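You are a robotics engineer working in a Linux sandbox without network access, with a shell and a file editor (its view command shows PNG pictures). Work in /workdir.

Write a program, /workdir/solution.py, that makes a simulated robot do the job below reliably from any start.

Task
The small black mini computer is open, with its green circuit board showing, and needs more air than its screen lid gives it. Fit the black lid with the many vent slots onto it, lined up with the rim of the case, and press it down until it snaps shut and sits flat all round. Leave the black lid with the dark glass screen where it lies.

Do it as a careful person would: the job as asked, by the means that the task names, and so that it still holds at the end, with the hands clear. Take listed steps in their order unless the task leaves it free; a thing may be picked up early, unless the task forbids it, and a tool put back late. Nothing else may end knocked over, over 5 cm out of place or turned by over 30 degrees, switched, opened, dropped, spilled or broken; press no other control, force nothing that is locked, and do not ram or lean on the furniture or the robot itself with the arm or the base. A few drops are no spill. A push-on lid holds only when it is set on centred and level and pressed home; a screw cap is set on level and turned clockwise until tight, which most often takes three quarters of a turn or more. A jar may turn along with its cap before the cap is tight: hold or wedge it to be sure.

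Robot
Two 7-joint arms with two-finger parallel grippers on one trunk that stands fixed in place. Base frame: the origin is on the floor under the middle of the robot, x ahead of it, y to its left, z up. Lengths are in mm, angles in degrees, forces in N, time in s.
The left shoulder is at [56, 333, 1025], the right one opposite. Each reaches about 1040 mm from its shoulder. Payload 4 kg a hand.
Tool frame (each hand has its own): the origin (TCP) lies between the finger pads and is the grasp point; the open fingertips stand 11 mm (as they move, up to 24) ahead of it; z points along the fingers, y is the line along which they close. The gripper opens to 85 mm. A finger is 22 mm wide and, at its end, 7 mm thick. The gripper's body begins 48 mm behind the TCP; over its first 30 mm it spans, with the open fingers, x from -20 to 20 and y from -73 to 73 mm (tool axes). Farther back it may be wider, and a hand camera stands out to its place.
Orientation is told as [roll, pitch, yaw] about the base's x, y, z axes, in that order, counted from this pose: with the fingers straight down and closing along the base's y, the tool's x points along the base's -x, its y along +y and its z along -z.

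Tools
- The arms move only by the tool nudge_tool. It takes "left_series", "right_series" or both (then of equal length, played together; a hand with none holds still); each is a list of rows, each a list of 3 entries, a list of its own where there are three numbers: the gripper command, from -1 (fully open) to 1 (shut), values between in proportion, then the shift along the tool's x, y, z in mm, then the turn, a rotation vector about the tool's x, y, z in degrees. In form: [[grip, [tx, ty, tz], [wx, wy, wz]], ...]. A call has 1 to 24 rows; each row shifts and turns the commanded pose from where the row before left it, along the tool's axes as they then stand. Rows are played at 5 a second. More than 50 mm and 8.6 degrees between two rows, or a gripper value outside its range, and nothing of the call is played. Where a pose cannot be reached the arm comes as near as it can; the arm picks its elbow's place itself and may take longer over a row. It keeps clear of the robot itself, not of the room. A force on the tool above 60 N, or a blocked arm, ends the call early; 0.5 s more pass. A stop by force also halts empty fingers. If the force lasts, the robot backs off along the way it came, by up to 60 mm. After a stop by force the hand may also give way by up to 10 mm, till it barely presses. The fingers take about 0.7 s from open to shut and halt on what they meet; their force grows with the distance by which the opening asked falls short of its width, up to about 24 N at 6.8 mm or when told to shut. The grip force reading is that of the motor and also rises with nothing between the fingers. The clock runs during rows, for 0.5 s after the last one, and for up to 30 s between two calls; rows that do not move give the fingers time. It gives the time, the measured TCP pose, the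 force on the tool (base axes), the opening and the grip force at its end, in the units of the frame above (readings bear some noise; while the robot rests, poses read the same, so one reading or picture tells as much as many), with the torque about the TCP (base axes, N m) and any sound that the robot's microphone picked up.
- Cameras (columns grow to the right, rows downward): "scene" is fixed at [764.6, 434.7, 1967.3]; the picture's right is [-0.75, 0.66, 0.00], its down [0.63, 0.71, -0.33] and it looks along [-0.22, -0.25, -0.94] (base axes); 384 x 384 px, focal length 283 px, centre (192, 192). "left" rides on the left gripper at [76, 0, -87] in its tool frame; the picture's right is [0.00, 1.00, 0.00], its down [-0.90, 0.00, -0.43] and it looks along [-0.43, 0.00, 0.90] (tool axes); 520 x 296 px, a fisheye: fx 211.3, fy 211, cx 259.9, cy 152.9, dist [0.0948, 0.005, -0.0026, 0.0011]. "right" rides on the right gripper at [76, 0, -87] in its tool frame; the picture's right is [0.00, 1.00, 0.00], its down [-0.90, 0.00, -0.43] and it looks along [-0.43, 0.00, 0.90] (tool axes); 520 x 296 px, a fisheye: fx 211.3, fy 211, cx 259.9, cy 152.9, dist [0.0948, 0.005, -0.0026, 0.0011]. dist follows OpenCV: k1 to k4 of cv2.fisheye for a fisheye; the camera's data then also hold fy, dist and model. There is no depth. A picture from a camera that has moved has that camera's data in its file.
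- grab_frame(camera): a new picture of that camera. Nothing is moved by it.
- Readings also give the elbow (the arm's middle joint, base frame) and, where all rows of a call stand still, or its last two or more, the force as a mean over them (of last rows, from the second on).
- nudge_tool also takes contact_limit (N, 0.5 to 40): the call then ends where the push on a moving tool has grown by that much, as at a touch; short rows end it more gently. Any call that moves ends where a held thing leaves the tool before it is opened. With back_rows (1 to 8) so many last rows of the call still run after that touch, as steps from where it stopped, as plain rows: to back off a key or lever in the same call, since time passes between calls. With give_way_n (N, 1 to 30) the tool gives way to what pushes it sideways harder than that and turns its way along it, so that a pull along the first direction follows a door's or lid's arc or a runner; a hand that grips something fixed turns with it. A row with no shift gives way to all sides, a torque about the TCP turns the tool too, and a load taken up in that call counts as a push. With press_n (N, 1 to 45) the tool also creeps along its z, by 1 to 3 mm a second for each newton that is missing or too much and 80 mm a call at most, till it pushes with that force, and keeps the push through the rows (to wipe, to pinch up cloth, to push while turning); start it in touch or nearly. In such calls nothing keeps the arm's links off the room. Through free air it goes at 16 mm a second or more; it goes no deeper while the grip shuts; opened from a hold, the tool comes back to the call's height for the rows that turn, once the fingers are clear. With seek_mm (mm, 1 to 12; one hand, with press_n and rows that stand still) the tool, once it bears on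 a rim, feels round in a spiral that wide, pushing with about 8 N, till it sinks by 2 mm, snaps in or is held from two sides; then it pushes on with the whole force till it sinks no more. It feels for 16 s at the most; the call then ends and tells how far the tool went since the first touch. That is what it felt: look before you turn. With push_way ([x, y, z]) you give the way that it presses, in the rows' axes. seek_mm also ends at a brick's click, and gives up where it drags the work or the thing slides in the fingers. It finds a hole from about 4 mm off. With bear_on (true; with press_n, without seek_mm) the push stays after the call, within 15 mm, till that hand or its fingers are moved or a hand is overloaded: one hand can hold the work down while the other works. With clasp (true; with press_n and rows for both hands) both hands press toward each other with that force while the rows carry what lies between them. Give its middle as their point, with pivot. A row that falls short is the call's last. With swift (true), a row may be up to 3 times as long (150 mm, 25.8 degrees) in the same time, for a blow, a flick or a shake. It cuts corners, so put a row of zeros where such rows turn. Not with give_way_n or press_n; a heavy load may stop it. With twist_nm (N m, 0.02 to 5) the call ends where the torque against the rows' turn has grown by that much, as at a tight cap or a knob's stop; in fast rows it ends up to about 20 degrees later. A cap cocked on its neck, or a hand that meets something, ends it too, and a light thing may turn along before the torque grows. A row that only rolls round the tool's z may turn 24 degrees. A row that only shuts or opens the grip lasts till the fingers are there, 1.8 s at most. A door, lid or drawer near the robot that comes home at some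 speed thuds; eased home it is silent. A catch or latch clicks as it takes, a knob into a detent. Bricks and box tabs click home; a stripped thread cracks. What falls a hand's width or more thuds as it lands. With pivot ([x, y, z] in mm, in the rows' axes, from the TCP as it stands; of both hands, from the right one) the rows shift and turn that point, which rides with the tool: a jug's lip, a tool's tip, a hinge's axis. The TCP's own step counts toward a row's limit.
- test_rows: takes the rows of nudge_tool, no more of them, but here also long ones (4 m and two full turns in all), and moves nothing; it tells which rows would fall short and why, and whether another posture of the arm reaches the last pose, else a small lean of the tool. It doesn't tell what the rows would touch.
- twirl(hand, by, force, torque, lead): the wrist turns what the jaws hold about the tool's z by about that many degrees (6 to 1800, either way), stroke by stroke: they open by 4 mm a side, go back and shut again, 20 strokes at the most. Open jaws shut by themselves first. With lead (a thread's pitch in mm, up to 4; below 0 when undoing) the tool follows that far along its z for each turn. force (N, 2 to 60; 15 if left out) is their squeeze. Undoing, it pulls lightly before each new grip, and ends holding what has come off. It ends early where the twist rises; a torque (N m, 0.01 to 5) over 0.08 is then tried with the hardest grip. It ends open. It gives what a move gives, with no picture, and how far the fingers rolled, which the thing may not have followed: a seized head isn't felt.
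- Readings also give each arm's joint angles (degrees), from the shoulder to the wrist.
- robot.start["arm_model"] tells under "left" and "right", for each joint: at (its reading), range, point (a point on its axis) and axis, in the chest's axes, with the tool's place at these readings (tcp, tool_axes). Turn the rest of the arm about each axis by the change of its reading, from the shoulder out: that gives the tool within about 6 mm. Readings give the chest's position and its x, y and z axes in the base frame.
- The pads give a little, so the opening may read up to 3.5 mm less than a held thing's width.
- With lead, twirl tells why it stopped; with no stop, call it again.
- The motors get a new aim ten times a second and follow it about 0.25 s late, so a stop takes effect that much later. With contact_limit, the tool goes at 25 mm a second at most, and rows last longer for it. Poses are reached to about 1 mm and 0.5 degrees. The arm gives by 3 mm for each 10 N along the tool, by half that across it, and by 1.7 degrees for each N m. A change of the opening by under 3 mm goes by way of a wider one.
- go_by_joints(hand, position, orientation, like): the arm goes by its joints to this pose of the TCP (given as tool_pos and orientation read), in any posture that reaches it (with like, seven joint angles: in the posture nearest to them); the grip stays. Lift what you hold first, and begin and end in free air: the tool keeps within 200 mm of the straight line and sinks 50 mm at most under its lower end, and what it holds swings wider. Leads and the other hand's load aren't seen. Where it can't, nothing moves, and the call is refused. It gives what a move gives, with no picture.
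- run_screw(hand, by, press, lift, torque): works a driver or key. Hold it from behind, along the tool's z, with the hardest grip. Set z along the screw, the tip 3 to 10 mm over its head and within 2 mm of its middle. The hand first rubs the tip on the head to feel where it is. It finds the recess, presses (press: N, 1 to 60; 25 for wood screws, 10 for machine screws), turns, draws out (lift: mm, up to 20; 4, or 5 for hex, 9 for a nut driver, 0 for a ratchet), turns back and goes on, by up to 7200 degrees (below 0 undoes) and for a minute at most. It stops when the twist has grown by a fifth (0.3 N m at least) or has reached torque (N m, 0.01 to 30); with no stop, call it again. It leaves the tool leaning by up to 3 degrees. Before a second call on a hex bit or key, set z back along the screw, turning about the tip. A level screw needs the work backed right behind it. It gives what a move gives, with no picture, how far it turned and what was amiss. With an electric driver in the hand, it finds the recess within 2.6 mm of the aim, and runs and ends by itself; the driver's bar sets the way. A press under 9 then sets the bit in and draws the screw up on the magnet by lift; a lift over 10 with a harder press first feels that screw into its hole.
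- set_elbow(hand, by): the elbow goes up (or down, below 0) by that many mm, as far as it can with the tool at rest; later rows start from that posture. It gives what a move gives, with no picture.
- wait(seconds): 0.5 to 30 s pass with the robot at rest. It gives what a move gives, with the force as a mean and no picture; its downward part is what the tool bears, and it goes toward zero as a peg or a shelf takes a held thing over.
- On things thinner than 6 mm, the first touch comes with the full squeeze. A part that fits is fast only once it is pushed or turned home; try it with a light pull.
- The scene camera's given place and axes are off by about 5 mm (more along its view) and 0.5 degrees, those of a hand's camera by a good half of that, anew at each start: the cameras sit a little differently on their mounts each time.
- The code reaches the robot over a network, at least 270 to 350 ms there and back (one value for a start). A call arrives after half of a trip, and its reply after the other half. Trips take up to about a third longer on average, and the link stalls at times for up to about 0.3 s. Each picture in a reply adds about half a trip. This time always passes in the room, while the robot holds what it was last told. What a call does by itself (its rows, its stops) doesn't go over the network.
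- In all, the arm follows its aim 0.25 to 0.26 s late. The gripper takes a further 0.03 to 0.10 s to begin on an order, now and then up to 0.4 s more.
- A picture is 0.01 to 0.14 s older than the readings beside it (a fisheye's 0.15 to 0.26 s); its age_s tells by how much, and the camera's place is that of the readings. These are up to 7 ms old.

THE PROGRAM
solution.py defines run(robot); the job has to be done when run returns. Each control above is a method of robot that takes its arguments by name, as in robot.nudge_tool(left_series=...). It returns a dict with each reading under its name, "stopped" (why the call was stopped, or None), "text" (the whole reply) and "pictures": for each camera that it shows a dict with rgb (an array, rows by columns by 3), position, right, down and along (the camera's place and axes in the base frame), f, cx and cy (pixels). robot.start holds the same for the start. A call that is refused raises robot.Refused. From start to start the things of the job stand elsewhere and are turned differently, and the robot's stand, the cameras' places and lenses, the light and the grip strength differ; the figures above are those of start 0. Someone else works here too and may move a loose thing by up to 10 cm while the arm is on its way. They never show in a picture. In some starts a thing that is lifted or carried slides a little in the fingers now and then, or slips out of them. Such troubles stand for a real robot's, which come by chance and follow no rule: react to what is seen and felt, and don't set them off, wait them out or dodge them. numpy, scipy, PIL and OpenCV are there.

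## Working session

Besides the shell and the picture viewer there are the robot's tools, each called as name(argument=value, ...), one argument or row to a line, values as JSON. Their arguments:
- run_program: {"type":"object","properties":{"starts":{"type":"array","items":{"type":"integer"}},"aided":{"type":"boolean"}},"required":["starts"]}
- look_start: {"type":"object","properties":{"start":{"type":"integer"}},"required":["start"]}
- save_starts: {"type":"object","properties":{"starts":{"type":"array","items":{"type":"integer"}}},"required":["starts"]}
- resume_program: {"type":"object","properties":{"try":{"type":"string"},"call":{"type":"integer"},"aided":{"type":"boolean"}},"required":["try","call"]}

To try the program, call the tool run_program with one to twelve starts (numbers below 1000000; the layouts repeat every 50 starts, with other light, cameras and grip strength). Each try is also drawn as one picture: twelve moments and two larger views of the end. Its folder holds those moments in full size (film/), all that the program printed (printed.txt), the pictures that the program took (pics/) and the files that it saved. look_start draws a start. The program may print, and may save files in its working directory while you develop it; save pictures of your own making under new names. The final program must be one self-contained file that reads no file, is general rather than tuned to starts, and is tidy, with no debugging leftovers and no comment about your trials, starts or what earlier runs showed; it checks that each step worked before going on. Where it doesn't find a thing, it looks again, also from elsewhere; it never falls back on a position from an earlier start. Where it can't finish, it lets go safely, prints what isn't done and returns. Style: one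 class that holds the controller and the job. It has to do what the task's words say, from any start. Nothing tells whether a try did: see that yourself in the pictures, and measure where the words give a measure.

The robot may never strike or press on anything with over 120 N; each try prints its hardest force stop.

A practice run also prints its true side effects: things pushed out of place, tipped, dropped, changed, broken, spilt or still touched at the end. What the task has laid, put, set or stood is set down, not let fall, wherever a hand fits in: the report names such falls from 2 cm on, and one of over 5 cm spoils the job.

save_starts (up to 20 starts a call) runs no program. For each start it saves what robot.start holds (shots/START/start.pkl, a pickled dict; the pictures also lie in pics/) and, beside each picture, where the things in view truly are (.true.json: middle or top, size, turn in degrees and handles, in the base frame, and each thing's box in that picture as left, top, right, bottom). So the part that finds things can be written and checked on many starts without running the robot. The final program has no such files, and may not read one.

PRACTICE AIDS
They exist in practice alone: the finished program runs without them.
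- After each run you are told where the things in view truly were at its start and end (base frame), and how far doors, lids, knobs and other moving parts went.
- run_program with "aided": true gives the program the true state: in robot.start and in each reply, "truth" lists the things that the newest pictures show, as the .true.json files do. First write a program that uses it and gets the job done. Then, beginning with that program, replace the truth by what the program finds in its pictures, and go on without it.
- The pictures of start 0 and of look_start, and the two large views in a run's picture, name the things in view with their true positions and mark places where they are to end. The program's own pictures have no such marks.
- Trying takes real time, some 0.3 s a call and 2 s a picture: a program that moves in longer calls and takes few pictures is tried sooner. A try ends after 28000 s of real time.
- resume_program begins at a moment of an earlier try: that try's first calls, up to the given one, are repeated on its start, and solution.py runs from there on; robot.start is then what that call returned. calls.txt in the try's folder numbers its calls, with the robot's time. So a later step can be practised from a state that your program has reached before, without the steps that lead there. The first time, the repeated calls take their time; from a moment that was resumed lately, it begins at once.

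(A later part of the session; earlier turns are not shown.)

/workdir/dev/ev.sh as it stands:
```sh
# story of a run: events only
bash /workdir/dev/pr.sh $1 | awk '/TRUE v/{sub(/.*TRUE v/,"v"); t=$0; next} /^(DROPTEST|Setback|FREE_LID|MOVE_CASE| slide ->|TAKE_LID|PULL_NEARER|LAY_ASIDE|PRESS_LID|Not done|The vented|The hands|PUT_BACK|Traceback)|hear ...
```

```bash
cd /workdir; sed -n 420,800p dev/main.py
```

```text
    pixels = pixels + steps[peak, None] * normals
    return Edges(local[good], pixels[good], normals[good], max(lit.sum(), 0.65 * seen.sum(), 35))


def fit_box(views, guess, freedom, mount_freedom=FIXED):
    """Fit a dark box's outline to the views of one camera, and that camera's mount with it.

    Gives the box, the change of the mount and the least share of the outline found in a view.
    """
    scale = np.r_[freedom, mount_freedom, 0.2]
    free = np.flatnonzero(scale)

    def unpack(values):
        change = np.zeros(len(scale))
        change[free] = values * scale[free]
        return nudged(guess, change[:6]), change[6:12], change[12]

    def errors(values, found):
        box, mount, bloom = unpack(values)
        drawn = [project(nudged(view, mount), box.position + edges.points @ box.axes.T)
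                 for view, edges in zip(views, found)]
        return [((edges.pixels - pixels) * edges.normals).sum(1) - bloom
                for edges, pixels in zip(found, drawn)]

    def misfit(values, found, tolerance):
        error = np.concatenate(errors(values, found)) / tolerance
        return np.r_[tolerance * np.sign(error) * np.sqrt(np.log1p(error ** 2)), values]

    def refine(reaches):
        values = np.zeros(len(free))
        for reach in reaches:
            box, mount, _ = unpack(values)
            found = [find_edges(nudged(view, mount), box, reach) for view in views]
            values = least_squares(misfit, values, args=(found, reach / 4), max_nfev=20).x
        return *unpack(values)[:2], min(np.sum(np.abs(error) < 1.2) / edges.expected
                                        for error, edges in zip(errors(values, found), found))

    return max(map(refine, ((12, 7, 4, 2), (3, 3, 2))), key=lambda fit: fit[2])


def vents(views, box):
    """How plainly the box shows the vent slots in the best of the views, either end first."""
    return max(slot_match(view, lid) for view in views for lid in either_way(box))


def recognise(view, guess):
    """The part that lies on the counter at or around the guessed place, or None."""
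    def confirmed(start):
        box, _, share = fit_box([view], start, LYING)
        if 0.4 < share < 0.95:
            box, _, share = fit_box([view], box, LYING)
        return box if share > (0.7 if box.size is CASE else 0.85) else None

    def likeness(box):
        return vents([view], box) if box.size is LID else -apart(box.position, guess.position)

    return confirmed(guess) or max(filter(None, map(confirmed, candidates(view, guess.size))),
                                   key=likeness, default=None)


# ---------------------------------------------------------------- the job

class LidFitter:
    """Drives the two arms and does the job."""

    def __init__(self, robot):
        self.robot = robot
        self.readings = robot.start
        self.aim = {hand: self.tool(hand) for hand in HANDS}    # commanded tool poses
        self.opening = dict.fromkeys(HANDS, OPEN)
        self.camera = {}          # pose of each hand's camera in its tool frame
        self.calibrated = set()
        self.shoulder = {}
        for hand in HANDS:
            view = into_frame(self.tool(hand), view_of(robot.start["pictures"][hand]))
            self.camera[hand] = Pose(view.position, view.axes)
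            model = robot.start["arm_model"][hand]
            joints = np.array(model["point"])
            self.shoulder[hand] = robot.start["chest position"] + np.r_[joints[0, :2], joints[1, 2]]
        self.arm_length = np.linalg.norm(np.diff(joints[1::2], axis=0), axis=1).sum() - 5
        self.hand_length = np.linalg.norm(model["tcp"] - joints[5])
        rise = WORK_TOP + self.hand_length - self.shoulder[hand][2]
        self.upright_reach = np.sqrt(self.arm_length ** 2 - rise ** 2)
        self.lid = self.case = None    # as last measured
        self.held = None               # the lid in the frame of the tool that holds it
        self.lost_at = None            # where the lid was last known to be
        self.room = self.brink = None  # each cell's distance from other things and from the edge
        self.scene_offset = np.zeros(3)
        self.displaced = np.zeros(3)   # how far the computer has been pushed
        self.fumbles = 0               # grasps in a row that have failed
        self.barred = []               # sides from which a push has failed
        self.pressed = self.snapped = self.flat = False

    # ---- readings and moves

    def tool(self, hand):
        angles = Rotation.from_euler("xyz", self.readings[f"{hand}_orientation"], degrees=True)
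        return Pose(np.array(self.readings[f"{hand}_tool_pos"], float),
                    angles.as_matrix() @ upright(180))

    def gap(self, hand):
        return self.readings[f"{hand}_finger_gap"]

    def outward(self, hand, place):
        return bearing(place[:2] - self.shoulder[hand][:2])

    def nearest_hand(self, box):
        return min(HANDS, key=lambda hand: apart(box.position, self.shoulder[hand]))

    def reaches(self, hand, places, margin=0.0):
        """Whether the hand can work at these places with its tool upright."""
        return apart(places, self.shoulder[hand]) <= self.upright_reach - margin

    def beyond_reach(self, hand, places):
        return np.maximum(apart(places, self.shoulder[hand]) - self.upright_reach + 6, 0)

    def facing(self, hand, place, angle):
        """This bearing or its opposite, whichever points away from the arm at that place."""
        outward = self.outward(hand, place)
        return outward + wrap(angle - outward, 180)

    def lengthwise(self, hand, box):
        return self.facing(hand, box.position, yaw_of(box) + 90)

    def crosswise(self, hand, box):
        return self.facing(hand, box.position, yaw_of(box))

    def least_lean(self, hand, points, offset, angle, towards, spare):
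        """How far the fingers must slant for a point of the tool to reach each of the points."""
        leans = np.arange(MOST_LEAN + 1)
        wrists = points[..., None, :] - slanted(angle, towards, leans) @ (
            offset + self.hand_length * UP)
        fits = np.linalg.norm(wrists - self.shoulder[hand], axis=-1) <= self.arm_length - spare
        return np.where(fits.any(-1), fits.argmax(-1), 90)

    def leaning(self, hand, point, offset, angle, spare=0.0):
        """The most upright pose that brings a point of the tool to a point of the room."""
        outward = self.outward(hand, point)
        lean = self.least_lean(hand, point, offset, angle, outward, spare)
        if lean > MOST_LEAN:
            raise RuntimeError(f"the {hand} hand cannot reach that far")
        axes = slanted(angle, outward, lean)
        return Pose(point - axes @ offset, axes)

    def play(self, hand, poses, **options):
        """Send the tool through the poses; gives why it stopped early, or None."""
        grip = 1 - 2 * self.opening[hand] / OPEN
        for first in range(0, len(poses), 24):
            chain = [self.aim[hand]] + poses[first:first + 24]
            steps = [into_frame(a, b) for a, b in zip(chain, chain[1:])]
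            rows = [[grip, step.position.tolist(), turn_of(step.axes).tolist()] for step in steps]
            self.readings = self.robot.nudge_tool(**{f"{hand}_series": rows}, **options)
            self.snapped |= "snap" in str(self.readings.get("heard"))
            stopped = self.readings["stopped"]
            if "out of reach" in self.readings["text"]:
                stopped = stopped or "the arm fell short"
            if stopped and "row's line" in stopped:
                way = chain[-1].position - chain[0].position
                gone = (self.tool(hand).position - chain[0].position) @ way / (way @ way + 1e-9)
                self.aim[hand] = shifted(chain[0], gone * way)
            elif stopped or "press_n" in options:
                self.aim[hand] = self.tool(hand)
            else:
                self.aim[hand] = chain[-1]
            if self.held and self.gap(hand) < LID[0] - 4:
                self.lid, self.held, self.lost_at = None, None, self.tool(hand).position
                raise RuntimeError("the lid slipped out of the fingers")
            if stopped:
                return stopped
        return None

    def path(self, hand, goal, step):
        """Poses on the straight way to the goal; the wrist rolls the way its range allows."""
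        start = self.aim[hand]
        outward = [self.outward(hand, pose.position) for pose in (start, goal)]
        roll = [wrap(yaw_of(pose) - out) for pose, out in zip((start, goal), outward)]
        spin = outward[1] + roll[1] - outward[0] - roll[0]
        rest = turn_of(goal.axes @ (start.axes @ turn(-spin * UP)).T)
        way = goal.position - start.position
        count = int(max(np.linalg.norm(way) / step, (abs(spin) + np.linalg.norm(rest)) / 8)) + 1
        return [Pose(start.position + t * way, turn(t * rest) @ start.axes @ turn(-t * spin * UP))
                for t in np.arange(1, count + 1) / count]

    def glide(self, hand, goal, step=35.0):
        """Move through free air and come to rest."""
        stopped = self.play(hand, self.path(hand, goal, step) + [goal])
        if stopped:
            raise RuntimeError(f"the {hand} hand did not get through: {stopped}")

    def feel(self, hand, goal, step=1.0, force=4.0):
        """Move slowly until something pushes back; tells whether something did."""
        return self.play(hand, self.path(hand, goal, step), contact_limit=force) is not None

    def settle(self, hand, goal):
        """Make up for the little by which the tool has stopped short of the goal."""
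        for _ in range(3):
            error = goal.position - self.tool(hand).position
            if np.linalg.norm(error) < 0.9:
                return
            self.play(hand, [shifted(self.aim[hand], error)] * 2)

    def rise(self, hand, height):
        """Go straight up until the fingertips are at least this high."""
        climb = height + tip_ahead(self.gap(hand)) - self.aim[hand].position[2]
        if climb > 0:
            self.play(hand, self.path(hand, shifted(self.aim[hand], climb * UP), 6.0))

    def set_opening(self, hand, opening):
        self.opening[hand] = opening
        self.play(hand, [self.aim[hand]] * 2)

    def park(self, hand):
        """Bring the hand back beside the trunk, with the elbow straight up."""
        shoulder = self.shoulder[hand]
        home = Pose(np.array([shoulder[0] + 290, 1.3 * shoulder[1], COUNTER + 200]), upright(0))
        if np.linalg.norm(self.aim[hand].position - home.position) < 1:
            return
        if self.aim[hand].position[2] < COUNTER + 170:
            self.play(hand, self.path(hand, home, 40.0))
        self.readings = self.robot.go_by_joints(hand=hand, position=home.position.tolist(),
                                                orientation=[0, 0, 180],
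                                                like=[-19, 0, 0, 95, 0, 85, 0])
        self.aim[hand] = self.tool(hand) if self.readings["stopped"] else home

    # ---- looking

    def picture(self, hand):
        view = view_of(self.robot.grab_frame(camera=hand)["pictures"][hand])
        camera = out_of_frame(self.tool(hand), self.camera[hand])
        return view._replace(position=camera.position, axes=camera.axes,
                             blind=gripper_boxes(self.tool(hand), self.gap(hand)))

    def look(self, hand, box, distance, angle, ahead=46.0):
        """A picture of the box from above, with the camera towards this bearing.

        Unless the box is put less far ahead of the fingers, its glossy walls stay out of sight.
        """
        self.park(HANDS[1 - HANDS.index(hand)])
        top = box.position + UP * box.size[2] / 2
        self.opening[hand] = OPEN
        self.glide(hand, self.leaning(hand, top, np.array([ahead, 0, distance]), angle, spare=8))
        return self.picture(hand)

    def inspect(self, hand, guess):
        """Measure a part from close by; gives None if it is not around the guessed place."""
        for _ in range(2):
            overview = self.look(hand, guess, 120 + self.beyond_reach(hand, guess.position) / 4,
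                                 self.outward(hand, guess.position))
            rough = recognise(overview, lying(guess.size, guess.position, yaw_of(guess)))
            box = rough and self.inspect_lying(hand, rough, overview)
            if box is None and guess.size is LID:
                lid = locate_lid(ignoring(overview, grown(self.case, 1.5)), guess.position)
                if lid and (slot_match(overview, lid) > SLOTTED or self.near_case(lid)):
                    box = self.inspect_raised(hand, lid)
            if box or rough is None:
                return box
            guess = rough
        return None

    def inspect_lying(self, hand, guess, overview):
        """Measure a part that lies flat on the counter; gives None if the views do not agree.

        A hand's first measurement also finds how its camera sits, from views all round.
        """
        fresh = hand not in self.calibrated
        outward, along = self.outward(hand, guess.position), self.lengthwise(hand, guess)
        side = np.copysign(90, along - outward)
        angles = (outward - side, outward + side, along) if fresh else (along,)
        views = [overview] + [self.look(hand, guess, 55, angle) for angle in angles]
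        box, mount, share = fit_box(views, guess, LYING, MOUNTED if fresh else FIXED)
        if share < (0.65 if box.size is CASE else 0.85):
            return None
        slots = vents([nudged(view, mount) for view in views], box)
        if box.size is LID and slots < SLOTTED:
            slots = vents([self.look(hand, box, 55, self.crosswise(hand, box), ahead=-15)], box)
        if (slots < SLOTTED) == (box.size is LID):
            return None
        self.camera[hand] = nudged(self.camera[hand], mount)
        self.calibrated.add(hand)
        return box

    def inspect_raised(self, hand, guess):
        """Measure a lid that may lie on or against something; gives None if it is not there."""
        stations = (self.crosswise(hand, guess), 10), (self.lengthwise(hand, guess), 46)
        views = [ignoring(self.look(hand, guess, 55, *station), grown(self.case, 1.5))
                 for station in stations]
        found = filter(None, (locate_lid(view, guess.position) for view in views))
        lid = climb(lid_merit(views), [*either_way(guess), *found])
        if vents(views, lid) < SLOTTED:
            return None
        grounded = tilt_of(lid) < 4 and lid.position[2] < COUNTER + 6
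        return lying(LID, lid.position, yaw_of(lid)) if grounded else lid

    def search(self, size, guesses):
        """Inspect the likely places of a part, then look over the counter with the hands."""
        sweep = [lying(size, (x, y), 0) for y in (-250, -50, 200, 400) for x in (640, 790)]
        for guess in guesses + sweep:
            hand = self.nearest_hand(guess)
            if self.reaches(hand, guess.position, margin=-270):
                box = self.inspect(hand, guess)
                if box:
                    return box
        raise LookupError(f"the {'open computer' if size is CASE else 'vented lid'} was not found")

    def survey(self):
        """With the arms out of the way, find the parts not yet known and the bare counter."""
        for hand in HANDS:
            self.park(hand)
        scene = view_of(self.robot.grab_frame(camera="scene")["pictures"]["scene"])
        cases, lids = candidates(scene, CASE), candidates(scene, LID)
        nearby = [] if self.lost_at is None else [lying(LID, self.lost_at, 0)]
        self.case = self.case or self.search(CASE, cases)
        self.lid = self.lid or self.search(LID, nearby + lids)
        offsets = [(part.position - guess.position) * (1 - UP)
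                   for part, guesses in ((self.case, cases), (self.lid, lids)) for guess in guesses
                   if apart(part.position, guess.position) < 20]
        if offsets and not self.stacked():
            self.scene_offset = np.mean(offsets, axis=0)
        self.room, self.brink = chart(shifted(scene, self.scene_offset), (self.case, self.lid))

    def remeasure(self, hand, box):
        """Measure a part just before it is touched; a part that has moved ends the step."""
        found = self.inspect(hand, box)
        if box.size is CASE:
            self.case = found
        else:
            self.lid, self.lost_at = found, None
        if found is None or apart(found.position, box.position) > 10:
            raise RuntimeError("a part is not where it was expected")
        return found

    def see_held(self, hand):
        """Measure how the lid sits in the fingers; gives the view with the lid blanked out."""
        view, tool = self.picture(hand), self.tool(hand)
        lid = out_of_frame(tool, self.held)
        slid = max((nudged(lid, np.array([0, along, 0, pitch, 0, 0]))
                    for along in range(-24, 25, 2) for pitch in (-12, 0, 12)),
                   key=lambda box: vents([view], box))
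        lid, _, share = max((fit_box([ignoring(view, grown(self.case, 1))], start, PINCHED)
                             for start in (lid, slid)), key=lambda fit: fit[2])
        if share > 0.6:
            self.held = into_frame(tool, lid)
        return ignoring(view, grown(out_of_frame(tool, self.held), 1.5))

    def near_case(self, lid):
        return apart(lid.position, self.case.position) < 100

    def stacked(self):
        """Whether the lid lies over some of the case."""
        return outside(self.case, PLAN[outside(self.lid, PLAN) < 0]).min() < -1

    def lined_up(self):
        """Whether the lid lies level on the case and in line with its rim."""
        return (apart(self.lid.position, self.case.position) < 3 and tilt_of(self.lid) < 6
                and abs(wrap(yaw_of(self.lid) - yaw_of(self.case), 180)) < 1.5)

    # ---- planning

    def clearance(self, box):
        """For each cell, how far it is from this box and from the things besides the parts."""
        return np.minimum(outside(box, PLAN), self.room)

    @staticmethod
    def crowding(room, places, wanted):
        """By how much the room at each place falls short of what is wanted."""
        cells = np.moveaxis((places[..., :2] - PLAN[0, 0]) / CELL, -1, 0)
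        return np.maximum(wanted - map_coordinates(room, cells, order=1), 0)

    def free_spot(self, hands, near):
        """A bare place for the lid that all these hands reach, or None."""
        room = np.minimum(self.clearance(self.case), self.brink - 10)
        for hand in hands:
            room[~self.reaches(hand, PLAN, margin=8)] = 0
        merit = np.minimum(room, 80) - 0.03 * apart(PLAN, near)
        cell = np.unravel_index(np.argmax(merit), merit.shape)
        return PLAN[cell] if room[cell] >= 58 else None

    def hemmed_in(self, places, wanted):
        """By how much the room for a finger on either side falls short, with the lid there."""
        fingers = lattice(1, 1, 0).reshape(-1, 3) * [ASTRIDE / 2 + 3, 8, 0]
        fingers = places[..., None, :] + fingers @ turn(yaw_of(self.lid) * UP).T
```

```bash
cd /workdir; sed -n 800,1200p dev/main.py; cat dev/debug.py; cat dev/drops.py; cat dev/ev2.sh
```

```text
        fingers = places[..., None, :] + fingers @ turn(yaw_of(self.lid) * UP).T
        return self.crowding(self.clearance(self.case), fingers, wanted).max(-1)

    def grasp_pose(self, hand):
        """The pose that pinches the lid across its width, tilted with it if the arm allows."""
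        lid, tip = self.lid, tip_ahead(LID[0])
        wrist = lid.position + 25 * UP + (tip + self.hand_length) * lid.axes[:, 2]
        lean = tilt_of(lid) if np.linalg.norm(wrist - self.shoulder[hand]) < self.arm_length else 0
        axes = slanted(self.lengthwise(hand, lid), bearing(-lid.axes[:, 2]), lean)
        across, along, _ = np.abs(into_frame(self.case, lid).position)
        # Fingers on both sides of the case must stay above it, or they would lift it too.
        floor = RIM + 1 if across < 7 and along < 55 else COUNTER + 0.3
        lower_edge = lid.position[2] - LID[2] / 2 - abs(axes[:, 2] @ lid.axes[:, 0]) * LID[0] / 2
        return Pose(np.r_[lid.position[:2], max(lower_edge - 1, floor)] - tip * axes[:, 2], axes)

    def graspable(self, hand):
        """Whether the hand can bring its fingers squarely against both long sides of the lid."""
        place, width = self.lid.position, self.lid.axes[:, 0]
        return (self.reaches(hand, place) and abs(self.grasp_pose(hand).axes[:, 2] @ width) < 0.15
                and place[2] - abs(width[2]) * (ASTRIDE / 2 + 7) > COUNTER + 2
                and (place[2] > RIM - 2 or not self.hemmed_in(place, 8)))

    def standoff(self, hand):
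        """A place for the held lid beside the case, from which the camera sees the case."""
        offsets = np.array([[-55, 0, 0], [-35, 70, 0], [-35, -70, 0]])
        places = self.case.position + offsets @ upright(self.lengthwise(hand, self.case)).T
        cost = (apart(places, self.aim[hand].position) + apart(places, self.case.position)
                + 2 * self.crowding(self.room, places, 60) + 4 * self.crowding(self.brink, places, 90)
                + 1000 * ~self.reaches(hand, places, margin=-3))
        return places[np.argmin(cost)]

    def plan_slide(self, hand, box, shortfall):
        """Choose the first of up to three straight pushes; shortfall rates where they may end.

        Gives the tool's pose at first touch, the direction in which that side faces, and the push.
        """
        def squeeze(room, points):
            return self.crowding(room, points[:, :2] + shifts[..., None, :2], 8).max(-1)

        def pushing(quarter):
            """One side's costs for every shift, turned so that its push runs up the first index."""
            edge, side = pushing_edge(box, quarter)
            angle = self.facing(hand, edge, side)
            leans = self.least_lean(hand, edge + shifts, corner, angle, angle, spare=22)
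            tips = (lattice(1, 1, 0).reshape(-1, 3) * [11, 19, 0] + [18, 0, 0]) @ turn(side * UP).T
            strain = (squeeze(self.room if edge[2] > RIM else room, edge + tips) ** 2
                      + 1e6 * (leans > MOST_LEAN))
            failures = sum(heading(side) @ way > 0.9 for way in self.barred)
            setup = 80 + 20 * strain + 2 * leans + 2000 * failures
            rate = step * (1 + (body ** 2 + strain) / 16)
            leans, setup, rate = (np.rot90(costs, -quarter) for costs in (leans, setup, rate))
            return Push(quarter, edge, side, leans, setup - rate.cumsum(0), rate.cumsum(0))

        count, step = 50, 4.0
        shifts = step * lattice(count, count, 0) @ turn(yaw_of(box) * UP).T
        corner = np.array([-11, 0, tip_ahead(HOOK)])
        other = self.lid if box.size is CASE else self.case
        room = self.room if self.snapped else self.clearance(other)
        body = (squeeze(room, PLAN[outside(box, PLAN) < 0][::7])
                + self.crowding(self.brink, box.position + shifts, 70))
        lack = shortfall(box.position + shifts)
        to_go = 10 * lack * (1 + lack) + 6 * body ** 2
        pushes = [pushing(quarter) for quarter in range(4)]
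        for _ in range(2):
            to_go = np.min([to_go] + [cost_by_way_of(push, to_go) for push in pushes], axis=0)

        plans = []
        for push in pushes:
            costs = (push.begin[count] + push.end + np.rot90(to_go, -push.quarter))[count:, count]
            steps = 2 + np.argmin(costs[2:])
            lean = push.leans[count:count + steps + 1, count].max()
            if lean <= MOST_LEAN:
                # A lid that leans on the case is best pushed off from its high side.
                plans.append((costs[steps] - 2500 * (push.edge[2] > RIM), push, step * steps, lean))
        if not plans:
            raise LookupError("a part lies beyond the reach of the arms")
        _, push, length, lean = min(plans, key=lambda plan: plan[0])
        angle, away = self.facing(hand, push.edge, push.side), heading(push.side)
        axes, depth = slanted(angle, angle, lean), box.position[2] + box.size[2] / 2 - push.edge[2]
        back = (depth * np.tan(np.radians(lean)) if heading(angle) @ away > 0 else
                22 * np.cos(np.radians(lean)))
        return Pose(push.edge + back * away - axes @ corner, axes), away, -length * away

    # ---- handling

    def slide(self, hand, box, shortfall):
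        """Put two fingertips behind a part and push it over the counter; gives the push."""
        hook, away, push = self.plan_slide(hand, box, shortfall)
        behind = shifted(hook, (6 if tilt_of(box) < 1 else 9) * away)
        above = box.position[2] + np.abs(box.axes[2]) @ box.size / 2 + 16
        tips = behind.position[2] - tip_ahead(HOOK)
        self.opening[hand] = HOOK
        self.barred.append(away)
        self.glide(hand, shifted(behind, (max(above, CARRY) - tips) * UP), step=15)
        if self.feel(hand, shifted(behind, 5 * UP), step=3) or self.feel(hand, behind):
            if self.aim[hand].position[2] > behind.position[2] + 2:
                raise RuntimeError("the fingers met something on their way behind a part")
            hook = shifted(hook, (self.aim[hand].position[2] - behind.position[2] + 0.5) * UP)
        blocked = self.feel(hand, shifted(hook, push), step=4, force=10)
        self.glide(hand, shifted(self.aim[hand], 4 * away + UP))
        self.rise(hand, max(above, CARRY))
        if blocked:
            raise RuntimeError("a part did not slide freely")
        return push

    def free_lid(self, hand):
        """Push the lid to where it lies flat, within reach and with room for the fingers."""
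        before = self.remeasure(hand, self.lid)
        push = self.slide(hand, before, lambda places: (
            self.beyond_reach(hand, places) + self.hemmed_in(places, 16)))
        if self.near_case(before):
            case = self.inspect(hand, self.case) or self.case
            self.case, self.displaced = case, self.displaced + case.position - self.case.position
        self.lid, self.lost_at = self.inspect(hand, shifted(before, push)), before.position
        if self.lid is None or apart(self.lid.position, before.position) < 3:
            raise RuntimeError("the lid did not follow the fingers")
        self.barred, self.fumbles = [], 0

    def move_case(self, hand, shortfall):
        """Push the computer, open or shut, and keep count of how far it has been moved."""
        before = self.case if self.snapped else self.remeasure(hand, self.case)
        push = self.slide(hand, before, shortfall)
        if self.snapped:
            lid = self.inspect_raised(hand, shifted(self.lid, push))
            self.lid = lid or shifted(self.lid, push)
            self.case = lying(CASE, self.lid.position, yaw_of(self.lid))
        else:
            self.case = self.inspect(hand, shifted(before, push))
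        self.displaced += self.case.position - before.position if self.case else push
        if self.case is None or apart(self.case.position, before.position) < 3:
            raise RuntimeError("the computer did not follow the fingers")
        self.barred = []

    def take_lid(self, hand):
        """Pinch the lid across its width, with the fingertips down at its lower edge."""
        lid, grasp = self.lid, self.grasp_pose(hand)
        self.opening[hand], self.fumbles = ASTRIDE, self.fumbles + 1
        self.glide(hand, shifted(grasp, max(CARRY - lid.position[2], 12) * UP), step=15)
        if self.feel(hand, shifted(grasp, 7 * UP), step=3) or self.feel(hand, grasp):
            raise RuntimeError("the fingers met something on their way round the lid")
        self.settle(hand, grasp)
        self.set_opening(hand, LID[0] - 12)
        if abs(self.gap(hand) - LID[0]) > 2.5:
            self.set_opening(hand, ASTRIDE)
            raise RuntimeError("the fingers did not get hold of the lid")
        self.fumbles = 0
        met = into_frame(self.tool(hand), lid)
        pitch = turn([0, -np.degrees(np.arcsin(met.axes[0, 2])), 0])
        self.held = Box(met.position * UP, pitch @ upright(90), LID)
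        self.see_held(hand)
        self.rise(hand, CARRY)

    def holding_at(self, hand, lid):
        """The tool pose that brings the held lid to this place, either end first."""
        axes = turn((self.lengthwise(hand, lid) - 90) * UP) @ self.held.axes.T
        return Pose(lid.position - axes @ self.held.position, axes)

    def carry(self, hand, place, yaw):
        """Bring the lid over a place, low and as far as may be over bare counter."""
        goal = self.holding_at(hand, lying(LID, place, yaw, CARRY))
        start = self.aim[hand]
        vias = PLAN[::10, ::10][self.reaches(hand, PLAN[::10, ::10], margin=5)]
        room, cost = np.minimum(self.clearance(self.case), 2 * self.brink - 120), 0
        for end in (start.position[:2], goal.position[:2]):
            leg = np.linspace(vias, np.broadcast_to(end, vias.shape), 30)
            cost += apart(vias, end) * (1 + self.crowding(room, leg, 60).mean(0) / 10)
        via = vias[np.argmin(cost)]
        legs = apart(via, start.position), apart(via, goal.position)
        if sum(legs) > apart(start.position, goal.position) + 5 and min(legs) > 30:
            direct = self.path(hand, goal, 5.0)
            midway = direct[int(len(direct) * legs[0] / sum(legs))]
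            self.glide(hand, midway._replace(position=np.r_[via, goal.position[2]]), step=20)
        self.glide(hand, goal, step=20)

    def lower_lid(self, hand, lid):
        """Lower the held lid to this place until it bears; gives how far above the place."""
        self.see_held(hand)
        goal = self.holding_at(hand, lid)
        if not self.feel(hand, shifted(goal, 5 * UP), step=3):
            self.settle(hand, shifted(goal, 5 * UP))
            self.feel(hand, shifted(self.aim[hand], -14 * UP), step=0.8)
        return self.tool(hand).position[2] - goal.position[2]

    def let_go(self, hand):
        self.lid, self.held = out_of_frame(self.tool(hand), self.held), None
        self.set_opening(hand, ASTRIDE)
        self.rise(hand, self.lid.position[2] + 12)

    def lay_aside(self, hand, spot):
        """Set the held lid down on a bare spot or, for want of one, where it was taken from."""
        yaw = yaw_of(self.aim[hand]) + 90
        if spot is None:
            spot, yaw = self.lid.position, yaw_of(self.lid)
        self.carry(hand, spot, yaw)
        self.lower_lid(hand, lying(LID, spot, yaw))
        self.let_go(hand)

    def seat_lid(self, hand):
        """See that the case stands still, line the held lid up over it and set it on the catch."""
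        for _ in range(3):
            self.carry(hand, self.standoff(hand), yaw_of(self.case))
            case = recognise(self.see_held(hand), self.case)
            if case is None:
                raise RuntimeError("the computer is not where it was")
            if apart(case.position, self.case.position) < 2:
                break
            self.case = case
            if not self.reaches(hand, case.position):
                raise RuntimeError("the computer has been moved out of reach")
        else:
            raise RuntimeError("the computer does not stand still")
        seat = lying(LID, self.case.position, yaw_of(self.case), RIM + CATCH)
        self.glide(hand, self.holding_at(hand, shifted(seat, 7 * UP)), step=15)
        if abs(self.lower_lid(hand, seat)) > 4.5:
            raise RuntimeError("the lid did not come to rest on the rim")
        self.let_go(hand)
        self.lid, self.lost_at = self.inspect_raised(hand, self.lid), seat.position
        if self.lid is None or not self.lined_up():
            raise RuntimeError("the lid does not lie in line with the rim")

    def press_at(self, hand, along, force):
        """Press the lid this far along from its middle; gives its top's height under the press."""
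        point = self.case.position + self.case.axes @ [0, along, CASE[2] / 2 + LID[2]]
        pose = self.leaning(hand, point, tip_ahead(SHUT) * UP, self.lengthwise(hand, self.case))
        self.glide(hand, shifted(pose, 7 * UP), step=15)
        if not self.feel(hand, shifted(pose, -9 * UP)):
            raise RuntimeError("the fingertips did not find the lid")
        self.play(hand, [self.aim[hand]] * 8, press_n=force)
        tool = self.tool(hand)
        # The arm has given like a spring, so it has to rise by more than the clearance wanted.
        self.glide(hand, shifted(tool, (8 + 0.8 * force) * UP), step=4)
        self.aim[hand] = self.tool(hand)
        return tool.position[2] - np.abs(tool.axes[2]) @ [11, 7, tip_ahead(SHUT)]

    def press_lid(self, hand):
        """Press the lid's middle until it snaps, then both ends, feeling whether they are down."""
        self.set_opening(hand, SHUT)
        for force in (22, 30, 38):
            if not self.snapped:
                self.press_at(hand, 0, force)
            if self.snapped:
                heights = [self.press_at(hand, along, force) for along in (-22, 22)]
                self.flat = max(heights) < RIM + LID[2] + 0.7 * CATCH
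                if self.flat:
                    return
        raise RuntimeError("the lid did not go down all round")

    def fit_lid(self, hand):
        """With both parts within this hand's reach, put the lid on and press it shut."""
        if not self.stacked():
            self.remeasure(hand, self.case)
        self.remeasure(hand, self.lid)
        if not self.snapped and (self.pressed or not self.lined_up()):
            self.take_lid(hand)
            self.pressed = False
            self.seat_lid(hand)
        self.pressed = True
        self.press_lid(hand)

    # ---- the whole job

    def advance(self):
        """Do the next step that the state of things calls for."""
        self.survey()
        picker, fitter = self.nearest_hand(self.lid), self.nearest_hand(self.case)
        able = [hand for hand in (fitter, picker)
                if self.reaches(hand, self.lid.position) and self.reaches(hand, self.case.position)]
        spot = self.free_spot(HANDS, (self.lid.position + self.case.position) / 2)
        puller = picker if spot is None else fitter
        if self.flat:
            home = self.case.position - self.displaced
            self.move_case(fitter, lambda places: np.maximum(apart(places, home) - 12, 0))
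        elif self.snapped or (self.lined_up() and not self.pressed):
            self.fit_lid(fitter)
        elif self.fumbles > 1 or not self.graspable(picker):
            self.free_lid(picker)
        elif able:
            self.fit_lid(able[0])
        elif not self.reaches(puller, self.case.position) and not self.stacked():
            self.move_case(puller, lambda places: self.beyond_reach(puller, places))
        else:
            self.remeasure(picker, self.lid)
            self.take_lid(picker)
            self.lay_aside(picker, spot)

    def get_clear(self):
        """Set the lid down if it is still held, and raise the fingers above the parts."""
        hand = min(HANDS, key=lambda hand: self.aim[hand].position[2])
        if self.held:
            self.rise(hand, CARRY)
            self.lay_aside(hand, self.free_spot([hand], self.aim[hand].position))
        self.rise(hand, CARRY + 16)

    def undone(self):
        """What is still to be done, in words, or None."""
        if not self.snapped:
            return "the vented lid is not snapped onto the computer"
        if not self.flat:
            return "the vented lid has snapped in but does not sit flat"
        if np.linalg.norm(self.displaced) > 35:
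            return "the computer is shut but not back where it stood"
        return None

    def run(self):
        dead_ends = 0
        for _ in range(40):
            try:
                self.get_clear()
                self.advance()
            except (RuntimeError, LookupError, self.robot.Refused) as setback:
                dead_ends += isinstance(setback, LookupError) or self.snapped
                print(f"Setback: {setback}.")
            if dead_ends > 2 or not self.undone():
                break
        try:
            self.get_clear()
            for hand in HANDS:
                self.park(hand)
        except (RuntimeError, self.robot.Refused) as setback:
            print(f"The hands could not be drawn back: {setback}.")
        print(f"Not done: {self.undone()}." if self.undone() else
              "The vented lid is snapped shut and sits flat on the computer.")


def run(robot):
    LidFitter(robot).run()


# ======== development logging ========
import pickle, time
np.set_printoptions(precision=1, suppress=True, linewidth=200)
def _b(b):
    if b is None: return 'None'
    return f"{'C' if b.size[2] > 20 else 'L'}{b.position} yaw {yaw_of(b):.1f} tilt {tilt_of(b):.1f}"
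_truth = {}
class _Spy:
    def __init__(s, r): s.r = r; s.start = r.start; s.Refused = r.Refused; s.n = 0
    def __getattr__(s, name):
        def call(**k):
            L = getattr(s.r, name)(**k); s.n += 1
            if name == 'grab_frame':
                t = {x['name']: x for x in L.get('truth', [])}
                _truth.update({n: t[n] for n in ('black mini computer', 'vented lid') if n in t})
                print(f"  #{s.n} pic {k['camera']}", *[f"TRUE {n[0]} {t[n]['centre']} {t[n].get('yaw')} t{t[n].get('tilt')} {t[n]['foot_top_z']}" for n in ('black mini computer', 'vented lid') if n in t])
            elif name != 'test_rows':
                h = k.get('hand') or ('left' if 'left_series' in k else 'right')
                o = {a: b for a, b in k.items() if a in ('contact_limit', 'press_n')}
                extra = {a: b for a, b in L.items() if a == 'heard' or 'out of reach' in a}
                print(f"  #{s.n} {L['clock']} {name[:5]} {h[0]} {o or ''} {L[h+'_tool_pos']} {L[h+'_orientation']} F{L[h+'_wrist_force']} gap {L[h+'_finger_gap']} {extra or ''} {(L['stopped'] or '')[:100]}")
            return L
        return call
_fit = fit_box; _fits = locate_lid; _log = []; _imgs = []
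def _pack(views): return [tuple(v._replace(rgb=_key(v.rgb), grey=None, grooves=None, blind=[tuple(b) for b in v.blind])) for v in views]
def fit_box(views, guess, freedom, mount_freedom=FIXED):
    r = _fit(views, guess, freedom, mount_freedom)
    print(f"     fit{len(_log)} x{len(views)} {_b(r[0])} share {r[2]:.2f}", f"mount {np.round(r[1], 2).tolist()}" if mount_freedom.any() else '')
    _log.append((_pack(views), tuple(guess), freedom, mount_freedom, tuple(r[0]), r[2], dict(_truth)))
    return r
def locate_lid(view, place):
    r = _fits(view, place); g = lying(LID, place, 0); m = slot_match(view, r) if r else 0
    print(f"     fit{len(_log)} locate {_b(r)} match {m:.2f}")
    _log.append((_pack([view]), tuple(g), None, None, tuple(r or g), m, dict(_truth)))
    return r
_vents = vents
def vents(views, box):
    r = _vents(views, box)
    if len(views) > 1: print('     vents', [round(float(_vents([v], box)), 2) for v in views])
    return r
def _key(rgb):
    for i, x in enumerate(_imgs):
        if x is rgb: return i
    _imgs.append(rgb); return len(_imgs) - 1
def _trace(name):
    f = getattr(LidFitter, name)
    def g(self, *a, **k):
        print(name.upper(), *[_b(x) if isinstance(x, Box) else x for x in a if not isinstance(x, (list, View, Pose)) and not callable(x)])
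        r = f(self, *a, **k)
        if name == 'see_held': print('     held', np.round(self.held.position, 2).tolist(), turn_of(upright(90).T @ self.held.axes))
        elif r is not None: print('    ', name, '->', _b(r) if isinstance(r, Box) else np.round(r, 2))
        return r
    setattr(LidFitter, name, g)
for _n in 'survey inspect inspect_raised free_lid move_case slide take_lid carry lower_lid seat_lid press_at press_lid see_held lay_aside'.split():
    if hasattr(LidFitter, _n): _trace(_n)
def run(robot):
    t0 = time.process_time()
    try: LidFitter(_Spy(robot)).run()
    except Exception:
        import traceback; print('Traceback', traceback.format_exc()[-900:])
    finally:
        pickle.dump((_log, [x.astype(np.float16) for x in _imgs[:130]]), open('fits.pkl', 'wb'))
        print('cpu', round(time.process_time() - t0, 1)); print(' ' * 2500)


# ======== development only: let the lid go at random places round the case, to practise recovery ========
_seat = LidFitter.seat_lid; _drops = [4]
def _dropping(self, hand):
    if _drops[0] <= 0: return _seat(self, hand)
    _drops[0] -= 1
    rng = np.random.default_rng(int(abs(self.case.position[0] * 1000)) + _drops[0])
    room = self.room
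    for _ in range(200):
        off = rng.uniform(8, 62) * heading(rng.uniform(0, 360)); p = self.case.position + self.case.axes @ off
        if self.reaches(hand, p) and not self.crowding(room, p[None], 50).any(): break
    dy = rng.choice([0, 0, rng.uniform(-30, 30)])
    print('DROPTEST', off, round(dy))
    self.carry(hand, p, yaw_of(self.case) + dy)
    self.lid, self.held, self.lost_at = None, None, self.tool(hand).position
    self.set_opening(hand, ASTRIDE)
    raise RuntimeError('test drop')
LidFitter.seat_lid = _dropping
bash /workdir/dev/ev.sh $1 | grep -v 'test drop\|LAY_ASIDE\|TAKE_LID.* t0 .900\|PRESS_LID' | sed -E 's/ t0 \[900,905\]//; s/Setback: //; s/ +/ /g; s/ -?0\. *\]/]/; s/(DROPTEST).*/\1/; s/ (left|right)//' | cut -c1-100 | paste -sd'|' | fold -w 220
```

```bash
cd /workdir; ls runs; grep -l "snap" runs/*/printed.txt | wc -l; for f in runs/01[1-4]*/printed.txt; do echo "== $f"; grep -B7 -A4 "'heard'.*snap" $f | cut -c1-230; done | head -220
```

```text
003_start19
004_start19
005_start6
006_start6
007_start1
008_start0
008_start11
008_start19
008_start2
008_start4
008_start9
009_start10
009_start19
009_start2
009_start3
009_start5
009_start6
009_start7
009_start9
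010_start1
010_start10
010_start19
010_start2
010_start3
010_start5
010_start6
010_start9
011_start9
012_start19
013_start1
013_start10
013_start19
013_start2
013_start3
013_start5
013_start6
014_start1
014_start10
014_start19
014_start2
014_start3
014_start5
014_start6
015_start9
016_start6
24
== runs/011_start9/printed.txt
     fit25 locate L[612.  103.2 930.3] yaw 154.0 tilt 1.4 match 0.71
     inspect_raised -> L[612.  103.2 930.3] yaw 154.0 tilt 1.4
PRESS_LID left
  #87 184.6 nudge l  [590.9, 60.0, 985.8] [-0.1, -0.2, -116.0] F[0.1, -0.5, -0.7] gap 0.2  
PRESS_AT left 0 22
  #88 186.4 nudge l  [611.7, 102.5, 960.2] [-0.1, -0.2, -116.0] F[-0.8, 0.8, -0.5] gap 0.2  
  #89 189.4 nudge l {'contact_limit': 4.0} [611.6, 102.5, 955.5] [-0.1, -0.2, -116.0] F[0.1, 1.1, 0.3] gap 0.2  stopped in row 11 (left hand): the force on the tool changed by as much as was asked; the commanded 
  #90 191.8 nudge l {'press_n': 22} [611.9, 102.6, 953.9] [0.5, -0.2, -116.0] F[-6.2, 1.9, 22.6] gap 0.2 {'heard': 'snap'} 
  #91 194.2 nudge l  [612.8, 102.1, 964.8] [-0.1, -0.2, -116.0] F[0.1, -0.2, 0.8] gap 0.2  
     press_at -> 930.36
PRESS_AT left -22 22
  #92 195.6 nudge l  [622.4, 123.5, 959.7] [-0.1, 0.3, -116.1] F[0.7, -0.2, -0.5] gap 0.2  
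== runs/012_start19/printed.txt
== runs/013_start1/printed.txt
== runs/013_start10/printed.txt
     fit267 locate L[720.1 397.  931. ] yaw 17.3 tilt 0.3 match 0.77
     inspect_raised -> L[720.1 397.  931. ] yaw 17.3 tilt 0.3
PRESS_LID left
  #421 1222.7 nudge l  [705.8, 443.1, 986.5] [-0.1, 0.1, 107.2] F[-0.6, -0.2, 0.3] gap 0.0  
PRESS_AT left 0 22
  #422 1224.6 nudge l  [720.4, 399.4, 960.5] [-0.1, 0.1, 107.2] F[0.4, -0.9, 0.4] gap 0.0  
  #423 1227.6 nudge l {'contact_limit': 4.0} [720.2, 398.5, 955.6] [0.0, 0.1, 107.2] F[0.4, 0.5, 0.0] gap 0.0  stopped in row 10 (left hand): the force on the tool changed by as much as was asked; the commanded 
  #424 1230.0 nudge l {'press_n': 22} [720.2, 398.9, 954.0] [-0.9, 0.1, 107.3] F[-4.9, 1.3, 22.9] gap 0.0 {'heard': 'snap'} 
  #425 1232.5 nudge l  [720.8, 397.7, 962.3] [0.0, -0.2, 107.3] F[0.7, 0.4, -0.4] gap 0.0  
     press_at -> 930.43
PRESS_AT left -22 22
  #426 1234.0 nudge l  [726.6, 378.6, 961.5] [0.1, 0.4, 107.3] F[0.1, -0.1, -0.1] gap 0.0  
== runs/013_start19/printed.txt
  #509 pic right TRUE b [654.0, -85.0, 913.0] 76.0 t0 [900.0, 925.0] TRUE v [654.0, -85.0, 929.0] -104.0 t0 [927.0, 932.0]
     fit349 locate L[653.8 -85.2 931.1] yaw -104.1 tilt 1.1 match 0.76
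     inspect_raised -> L[653.8 -85.2 931.1] yaw -104.1 tilt 1.1
PRESS_LID right
  #510 1384.1 nudge r  [609.1, -74.8, 986.2] [0.1, 0.2, 165.6] F[-0.8, 0.5, 0.0] gap 0.2  
PRESS_AT right 0 22
  #511 1385.9 nudge r  [653.9, -86.0, 961.2] [0.1, 0.0, 166.1] F[-0.2, 0.0, -0.7] gap 0.2  
  #512 1388.8 nudge r {'contact_limit': 4.0} [652.8, -86.7, 955.5] [0.1, 0.0, 166.1] F[1.1, -0.3, 0.3] gap 0.2 {'heard': 'snap'} stopped in row 10 (right hand): the force on the tool changed by as much as was asked; the commanded
  #513 1391.2 nudge r {'press_n': 22} [652.8, -86.6, 955.0] [-0.3, 0.5, 166.1] F[-4.5, -2.3, 22.7] gap 0.2  
  #514 1393.7 nudge r  [653.0, -86.7, 965.2] [0.2, 0.1, 166.1] F[-0.5, -0.1, 0.5] gap 0.2  
     press_at -> 931.43
PRESS_AT right -22 22
== runs/013_start2/printed.txt
== runs/013_start3/printed.txt
     fit290 locate L[737.2 381.5 929.7] yaw 60.1 tilt 0.7 match 0.71
     inspect_raised -> L[737.2 381.5 929.7] yaw 60.1 tilt 0.7
PRESS_LID left
  #502 1295.8 nudge l  [695.1, 405.8, 985.4] [0.0, 0.2, 150.1] F[-0.4, 0.4, 0.2] gap 0.2  
PRESS_AT left 0 22
  #503 1297.6 nudge l  [735.6, 381.5, 960.5] [0.0, 0.2, 150.1] F[0.0, 0.5, 0.8] gap 0.2  
  #504 1300.5 nudge l {'contact_limit': 4.0} [736.5, 380.4, 955.7] [0.0, 0.2, 150.1] F[0.5, 0.5, 0.3] gap 0.2  stopped in row 11 (left hand): the force on the tool changed by as much as was asked; the commanded 
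  #505 1302.9 nudge l {'press_n': 22} [736.3, 380.3, 953.9] [-0.5, 0.8, 150.2] F[-3.1, -0.3, 21.4] gap 0.2 {'heard': 'snap'} 
  #506 1305.3 nudge l  [737.3, 380.1, 962.8] [0.1, 0.0, 150.2] F[-0.2, 0.1, 0.1] gap 0.2  
     press_at -> 930.25
PRESS_AT left -22 22
  #507 1306.7 nudge l  [754.1, 369.3, 960.9] [-1.1, 1.6, 150.2] F[0.1, 0.2, 0.9] gap 0.2  
== runs/013_start5/printed.txt
     fit251 locate L[646.9 279.4 930.5] yaw 135.6 tilt 1.4 match 0.73
     inspect_raised -> L[646.9 279.4 930.5] yaw 135.6 tilt 1.4
PRESS_LID left
  #523 1252.8 nudge l  [614.5, 245.4, 985.2] [0.1, 0.0, -134.3] F[0.2, -0.8, -0.3] gap 0.1  
PRESS_AT left 0 22
  #524 1254.6 nudge l  [646.1, 278.7, 961.4] [0.0, 0.0, -134.2] F[0.0, 0.4, 0.1] gap 0.1  
  #525 1257.5 nudge l {'contact_limit': 4.0} [645.9, 278.2, 955.7] [0.0, 0.0, -134.3] F[0.8, 0.8, 0.3] gap 0.1  stopped in row 10 (left hand): the force on the tool changed by as much as was asked; the commanded 
  #526 1260.0 nudge l {'press_n': 22} [645.8, 278.4, 954.1] [0.7, 0.4, -134.3] F[-4.1, 0.9, 21.9] gap 0.1 {'heard': 'snap'} 
  #527 1262.5 nudge l  [644.9, 278.7, 963.6] [-0.1, 0.1, -134.8] F[0.8, 0.8, -0.1] gap 0.1  
     press_at -> 930.5
PRESS_AT left -22 22
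  #528 1264.0 nudge l  [661.9, 295.3, 961.5] [0.0, 0.2, -134.3] F[0.0, 0.6, -0.1] gap 0.1  
== runs/013_start6/printed.txt
     fit284 locate L[593.5  10.5 930.7] yaw -96.5 tilt 1.4 match 0.73
     inspect_raised -> L[593.5  10.5 930.7] yaw -96.5 tilt 1.4
PRESS_LID left
  #504 1272.9 nudge l  [545.3, 15.8, 985.9] [-0.1, -0.1, 173.5] F[-0.7, -0.2, -1.0] gap 0.0  
PRESS_AT left 0 22
  #505 1274.8 nudge l  [593.6, 11.9, 960.6] [-0.1, -0.2, 173.5] F[-0.6, 0.1, 0.3] gap 0.0  
  #506 1277.8 nudge l {'contact_limit': 4.0} [593.5, 12.2, 955.6] [-0.1, -0.1, 173.5] F[0.4, -0.2, 1.1] gap 0.0  stopped in row 11 (left hand): the force on the tool changed by as much as was asked; the commanded 
  #507 1280.2 nudge l {'press_n': 22} [593.7, 12.3, 954.1] [0.1, 0.5, 173.6] F[-3.7, 2.9, 21.4] gap 0.0 {'heard': 'snap'} 
  #508 1282.6 nudge l  [593.2, 11.5, 963.2] [0.1, -0.2, 173.6] F[0.3, -0.6, -0.5] gap 0.0  
     press_at -> 930.55
PRESS_AT left -22 22
  #509 1284.1 nudge l  [614.6, 10.1, 961.3] [0.0, 0.2, 173.6] F[0.4, -0.3, 0.3] gap 0.0  
== runs/014_start1/printed.txt
     fit219 locate L[741.8 288.6 929.6] yaw 30.6 tilt 0.7 match 0.71
     vents [0.68, 0.71]
     inspect_raised -> L[741.9 288.6 929.3] yaw 30.7 tilt 1.7
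PRESS_LID left
  #348 921.7 nudge l  [717.8, 327.7, 984.9] [-0.1, 0.0, 120.8] F[-0.1, 0.3, 0.6] gap 0.3  
PRESS_AT left 0 22
  #349 923.5 nudge l  [741.5, 289.5, 959.8] [-0.1, 0.0, 120.8] F[0.3, 0.3, 0.5] gap 0.3  
  #350 926.2 nudge l {'contact_limit': 4.0} [741.6, 289.2, 955.5] [-0.1, 0.0, 120.8] F[0.2, 0.0, 0.7] gap 0.3 {'heard': 'snap'} stopped in row 9 (left hand): the force on the tool changed by as much as was asked; the commanded p
  #351 928.6 nudge l {'press_n': 22} [741.8, 289.1, 955.0] [-0.9, 0.4, 120.8] F[-5.7, 0.6, 21.2] gap 0.3  
  #352 931.0 nudge l  [742.6, 289.4, 962.4] [0.2, 0.2, 120.8] F[0.7, 0.6, -0.3] gap 0.3  
     press_at -> 931.38
PRESS_AT left -22 22
== runs/014_start10/printed.txt
     held [-0.3, -0.29, 17.9] [ 0.1 -0.  -0.2]
  #370 1012.5 nudge l {'contact_limit': 4.0} [739.7, 338.5, 951.7] [0.0, 0.0, 111.9] F[0.1, -0.6, -0.8] gap 60.7  
  #371 1013.8 nudge l  [738.7, 338.4, 953.3] [0.0, 0.0, 111.9] F[-0.9, -0.6, 0.4] gap 60.7  
  #372 1015.0 nudge l  [738.6, 337.4, 951.6] [0.0, -0.1, 111.9] F[0.6, -0.8, -0.3] gap 60.7  
  #373 1016.3 nudge l  [738.9, 337.4, 953.2] [0.0, 0.0, 111.9] F[0.4, -0.3, 0.3] gap 60.7  
  #374 1019.8 nudge l {'contact_limit': 4.0} [738.8, 338.5, 946.8] [0.0, -0.1, 111.9] F[-0.5, -0.6, 0.9] gap 60.7  stopped in row 13 (left hand): the force on the tool changed by as much as was asked; the commanded 
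     lower_lid -> -0.6
  #375 1021.4 nudge l  [738.8, 338.5, 946.8] [0.0, -0.1, 111.9] F[-1.1, 0.7, 0.1] gap 74.0 {'heard': 'snap'} 
  #376 1022.7 nudge l  [739.5, 338.1, 955.0] [0.0, -0.1, 111.9] F[0.0, 0.2, -0.1] gap 74.0  
INSPECT_RAISED left L[738.9 338.9 928.9] yaw -158.3 tilt 0.0
  #377 1026.1 nudge l  [727.6, 335.9, 985.5] [0.2, 0.8, -158.2] F[0.5, 0.3, 0.2] gap 84.8  
  #378 pic left TRUE b [739.0, 339.0, 913.0] 22.0 t0 [900.0, 925.0] TRUE v [739.0, 338.0, 929.0] 22.0 t0 [927.0, 932.0]
== runs/014_start19/printed.txt
     vents [0.7, 0.74]
     inspect_raised -> L[690.1 -57.5 929.6] yaw -101.4 tilt 1.4
PRESS_LID right
  #205 422.3 nudge r  [644.5, -47.1, 986.2] [0.1, 0.0, 168.0] F[0.1, -0.4, 0.1] gap 0.4  
PRESS_AT right 0 22
  #206 424.2 nudge r  [688.8, -57.7, 957.5] [0.1, 0.0, 168.0] F[-0.5, 0.1, -0.1] gap 0.4  
  #207 426.9 nudge r {'contact_limit': 4.0} [689.4, -57.1, 955.6] [0.1, 0.0, 168.0] F[-0.6, 0.9, 1.1] gap 0.4  stopped in row 9 (right hand): the force on the tool changed by as much as was asked; the commanded 
  #208 429.3 nudge r {'press_n': 22} [689.2, -57.4, 954.0] [-0.4, 0.7, 168.0] F[-4.0, -2.8, 21.9] gap 0.4 {'heard': 'snap'} 
  #209 431.8 nudge r  [689.3, -57.4, 961.1] [0.1, 0.1, 168.1] F[0.5, -0.2, -0.5] gap 0.4  
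     press_at -> 930.38
PRESS_AT right -22 22
  #210 433.2 nudge r  [708.2, -61.6, 962.3] [-1.8, 2.1, 168.1] F[-0.3, -1.0, 1.0] gap 0.4  
== runs/014_start2/printed.txt
== runs/014_start3/printed.txt
     fit327 locate L[738.  390.6 929.6] yaw 66.4 tilt 2.0 match 0.72
     vents [0.68, 0.72]
     inspect_raised -> L[737.9 390.5 929.4] yaw 66.3 tilt 1.6
PRESS_LID left
  #548 1530.8 nudge l  [694.1, 409.0, 984.6] [-0.1, 0.0, 156.2] F[0.0, -0.8, 0.2] gap 0.2  
PRESS_AT left 0 22
  #549 1532.6 nudge l  [737.1, 390.0, 959.6] [-0.1, -0.1, 156.2] F[0.2, 0.2, 0.3] gap 0.2  
  #550 1535.5 nudge l {'contact_limit': 4.0} [737.0, 390.2, 955.8] [-0.1, 0.0, 156.2] F[-0.5, -0.1, 1.3] gap 0.2 {'heard': 'snap'} stopped in row 11 (left hand): the force on the tool changed by as much as was asked; the commanded
  #551 1537.9 nudge l {'press_n': 22} [737.2, 390.3, 955.3] [-0.5, 0.6, 156.2] F[-5.6, -1.3, 21.5] gap 0.2  
  #552 1540.3 nudge l  [738.1, 391.5, 962.3] [0.0, 0.1, 156.2] F[-0.3, -0.5, -0.5] gap 0.2  
     press_at -> 931.69
PRESS_AT left -22 22
== runs/014_start5/printed.txt
     vents [0.75, 0.74]
     inspect_raised -> L[650.1 274.1 929.5] yaw 138.1 tilt 1.2
PRESS_LID left
  #244 656.2 nudge l  [619.6, 240.1, 987.0] [0.0, 0.0, -131.5] F[0.6, -0.2, -1.1] gap 0.0  
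PRESS_AT left 0 22
  #245 658.1 nudge l  [649.9, 273.1, 961.7] [0.0, -0.1, -131.5] F[0.2, -0.5, -0.3] gap 0.0  
  #246 661.3 nudge l {'contact_limit': 4.0} [650.8, 273.2, 955.6] [0.0, 0.0, -131.5] F[-0.7, 1.3, 0.3] gap 0.0  stopped in row 11 (left hand): the force on the tool changed by as much as was asked; the commanded 
  #247 663.7 nudge l {'press_n': 22} [651.0, 273.1, 954.0] [0.6, 0.2, -131.6] F[-4.7, -0.3, 23.6] gap 0.0 {'heard': 'snap'} 
  #248 666.2 nudge l  [650.9, 274.2, 964.7] [-0.2, 0.1, -131.6] F[0.4, 0.0, -1.5] gap 0.0  
     press_at -> 930.45
PRESS_AT left -22 22
  #249 667.6 nudge l  [664.6, 289.6, 960.4] [0.2, -0.2, -132.1] F[0.0, 0.9, -0.1] gap 0.0  
== runs/014_start6/printed.txt
     fit127 x1 L[655.8 -11.3 937.5] yaw -97.6 tilt 0.2 share 1.00 
     held [-0.27, 0.29, 16.93] [ 0.   0.  -0.2]
  #222 585.1 nudge r {'contact_limit': 4.0} [656.4, -10.3, 952.8] [0.2, 0.1, 172.5] F[0.0, -0.3, -0.6] gap 61.3  
  #223 586.3 nudge r  [654.3, -8.5, 951.1] [0.2, 0.0, 172.6] F[-0.7, -0.4, 0.8] gap 61.3  
  #224 587.5 nudge r  [655.2, -9.0, 951.0] [0.2, 0.0, 172.6] F[-1.0, 0.2, -0.3] gap 61.3  
  #225 590.5 nudge r {'contact_limit': 4.0} [655.5, -8.0, 946.5] [0.2, 0.0, 172.6] F[0.1, -0.4, 1.6] gap 61.3  stopped in row 11 (right hand): the force on the tool changed by as much as was asked; the commanded
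     lower_lid -> 0.07
  #226 591.9 nudge r  [655.5, -8.0, 946.4] [0.2, 0.0, 172.6] F[0.1, 1.5, -0.3] gap 74.8 {'heard': 'snap'} 
  #227 593.1 nudge r  [655.1, -6.9, 956.2] [0.2, 0.0, 172.6] F[-0.5, 0.3, -1.1] gap 74.8  
INSPECT_RAISED right L[655.2  -8.3 929.6] yaw -97.6 tilt 0.2
  #228 596.5 nudge r  [653.3, -18.8, 988.0] [0.9, 0.7, -97.8] F[0.0, 0.0, 1.4] gap 85.1  
  #229 pic right TRUE b [656.0, -8.0, 913.0] 83.0 t0 [900.0, 925.0] TRUE v [655.0, -8.0, 929.0] -98.0 t0 [927.0, 932.0]
```

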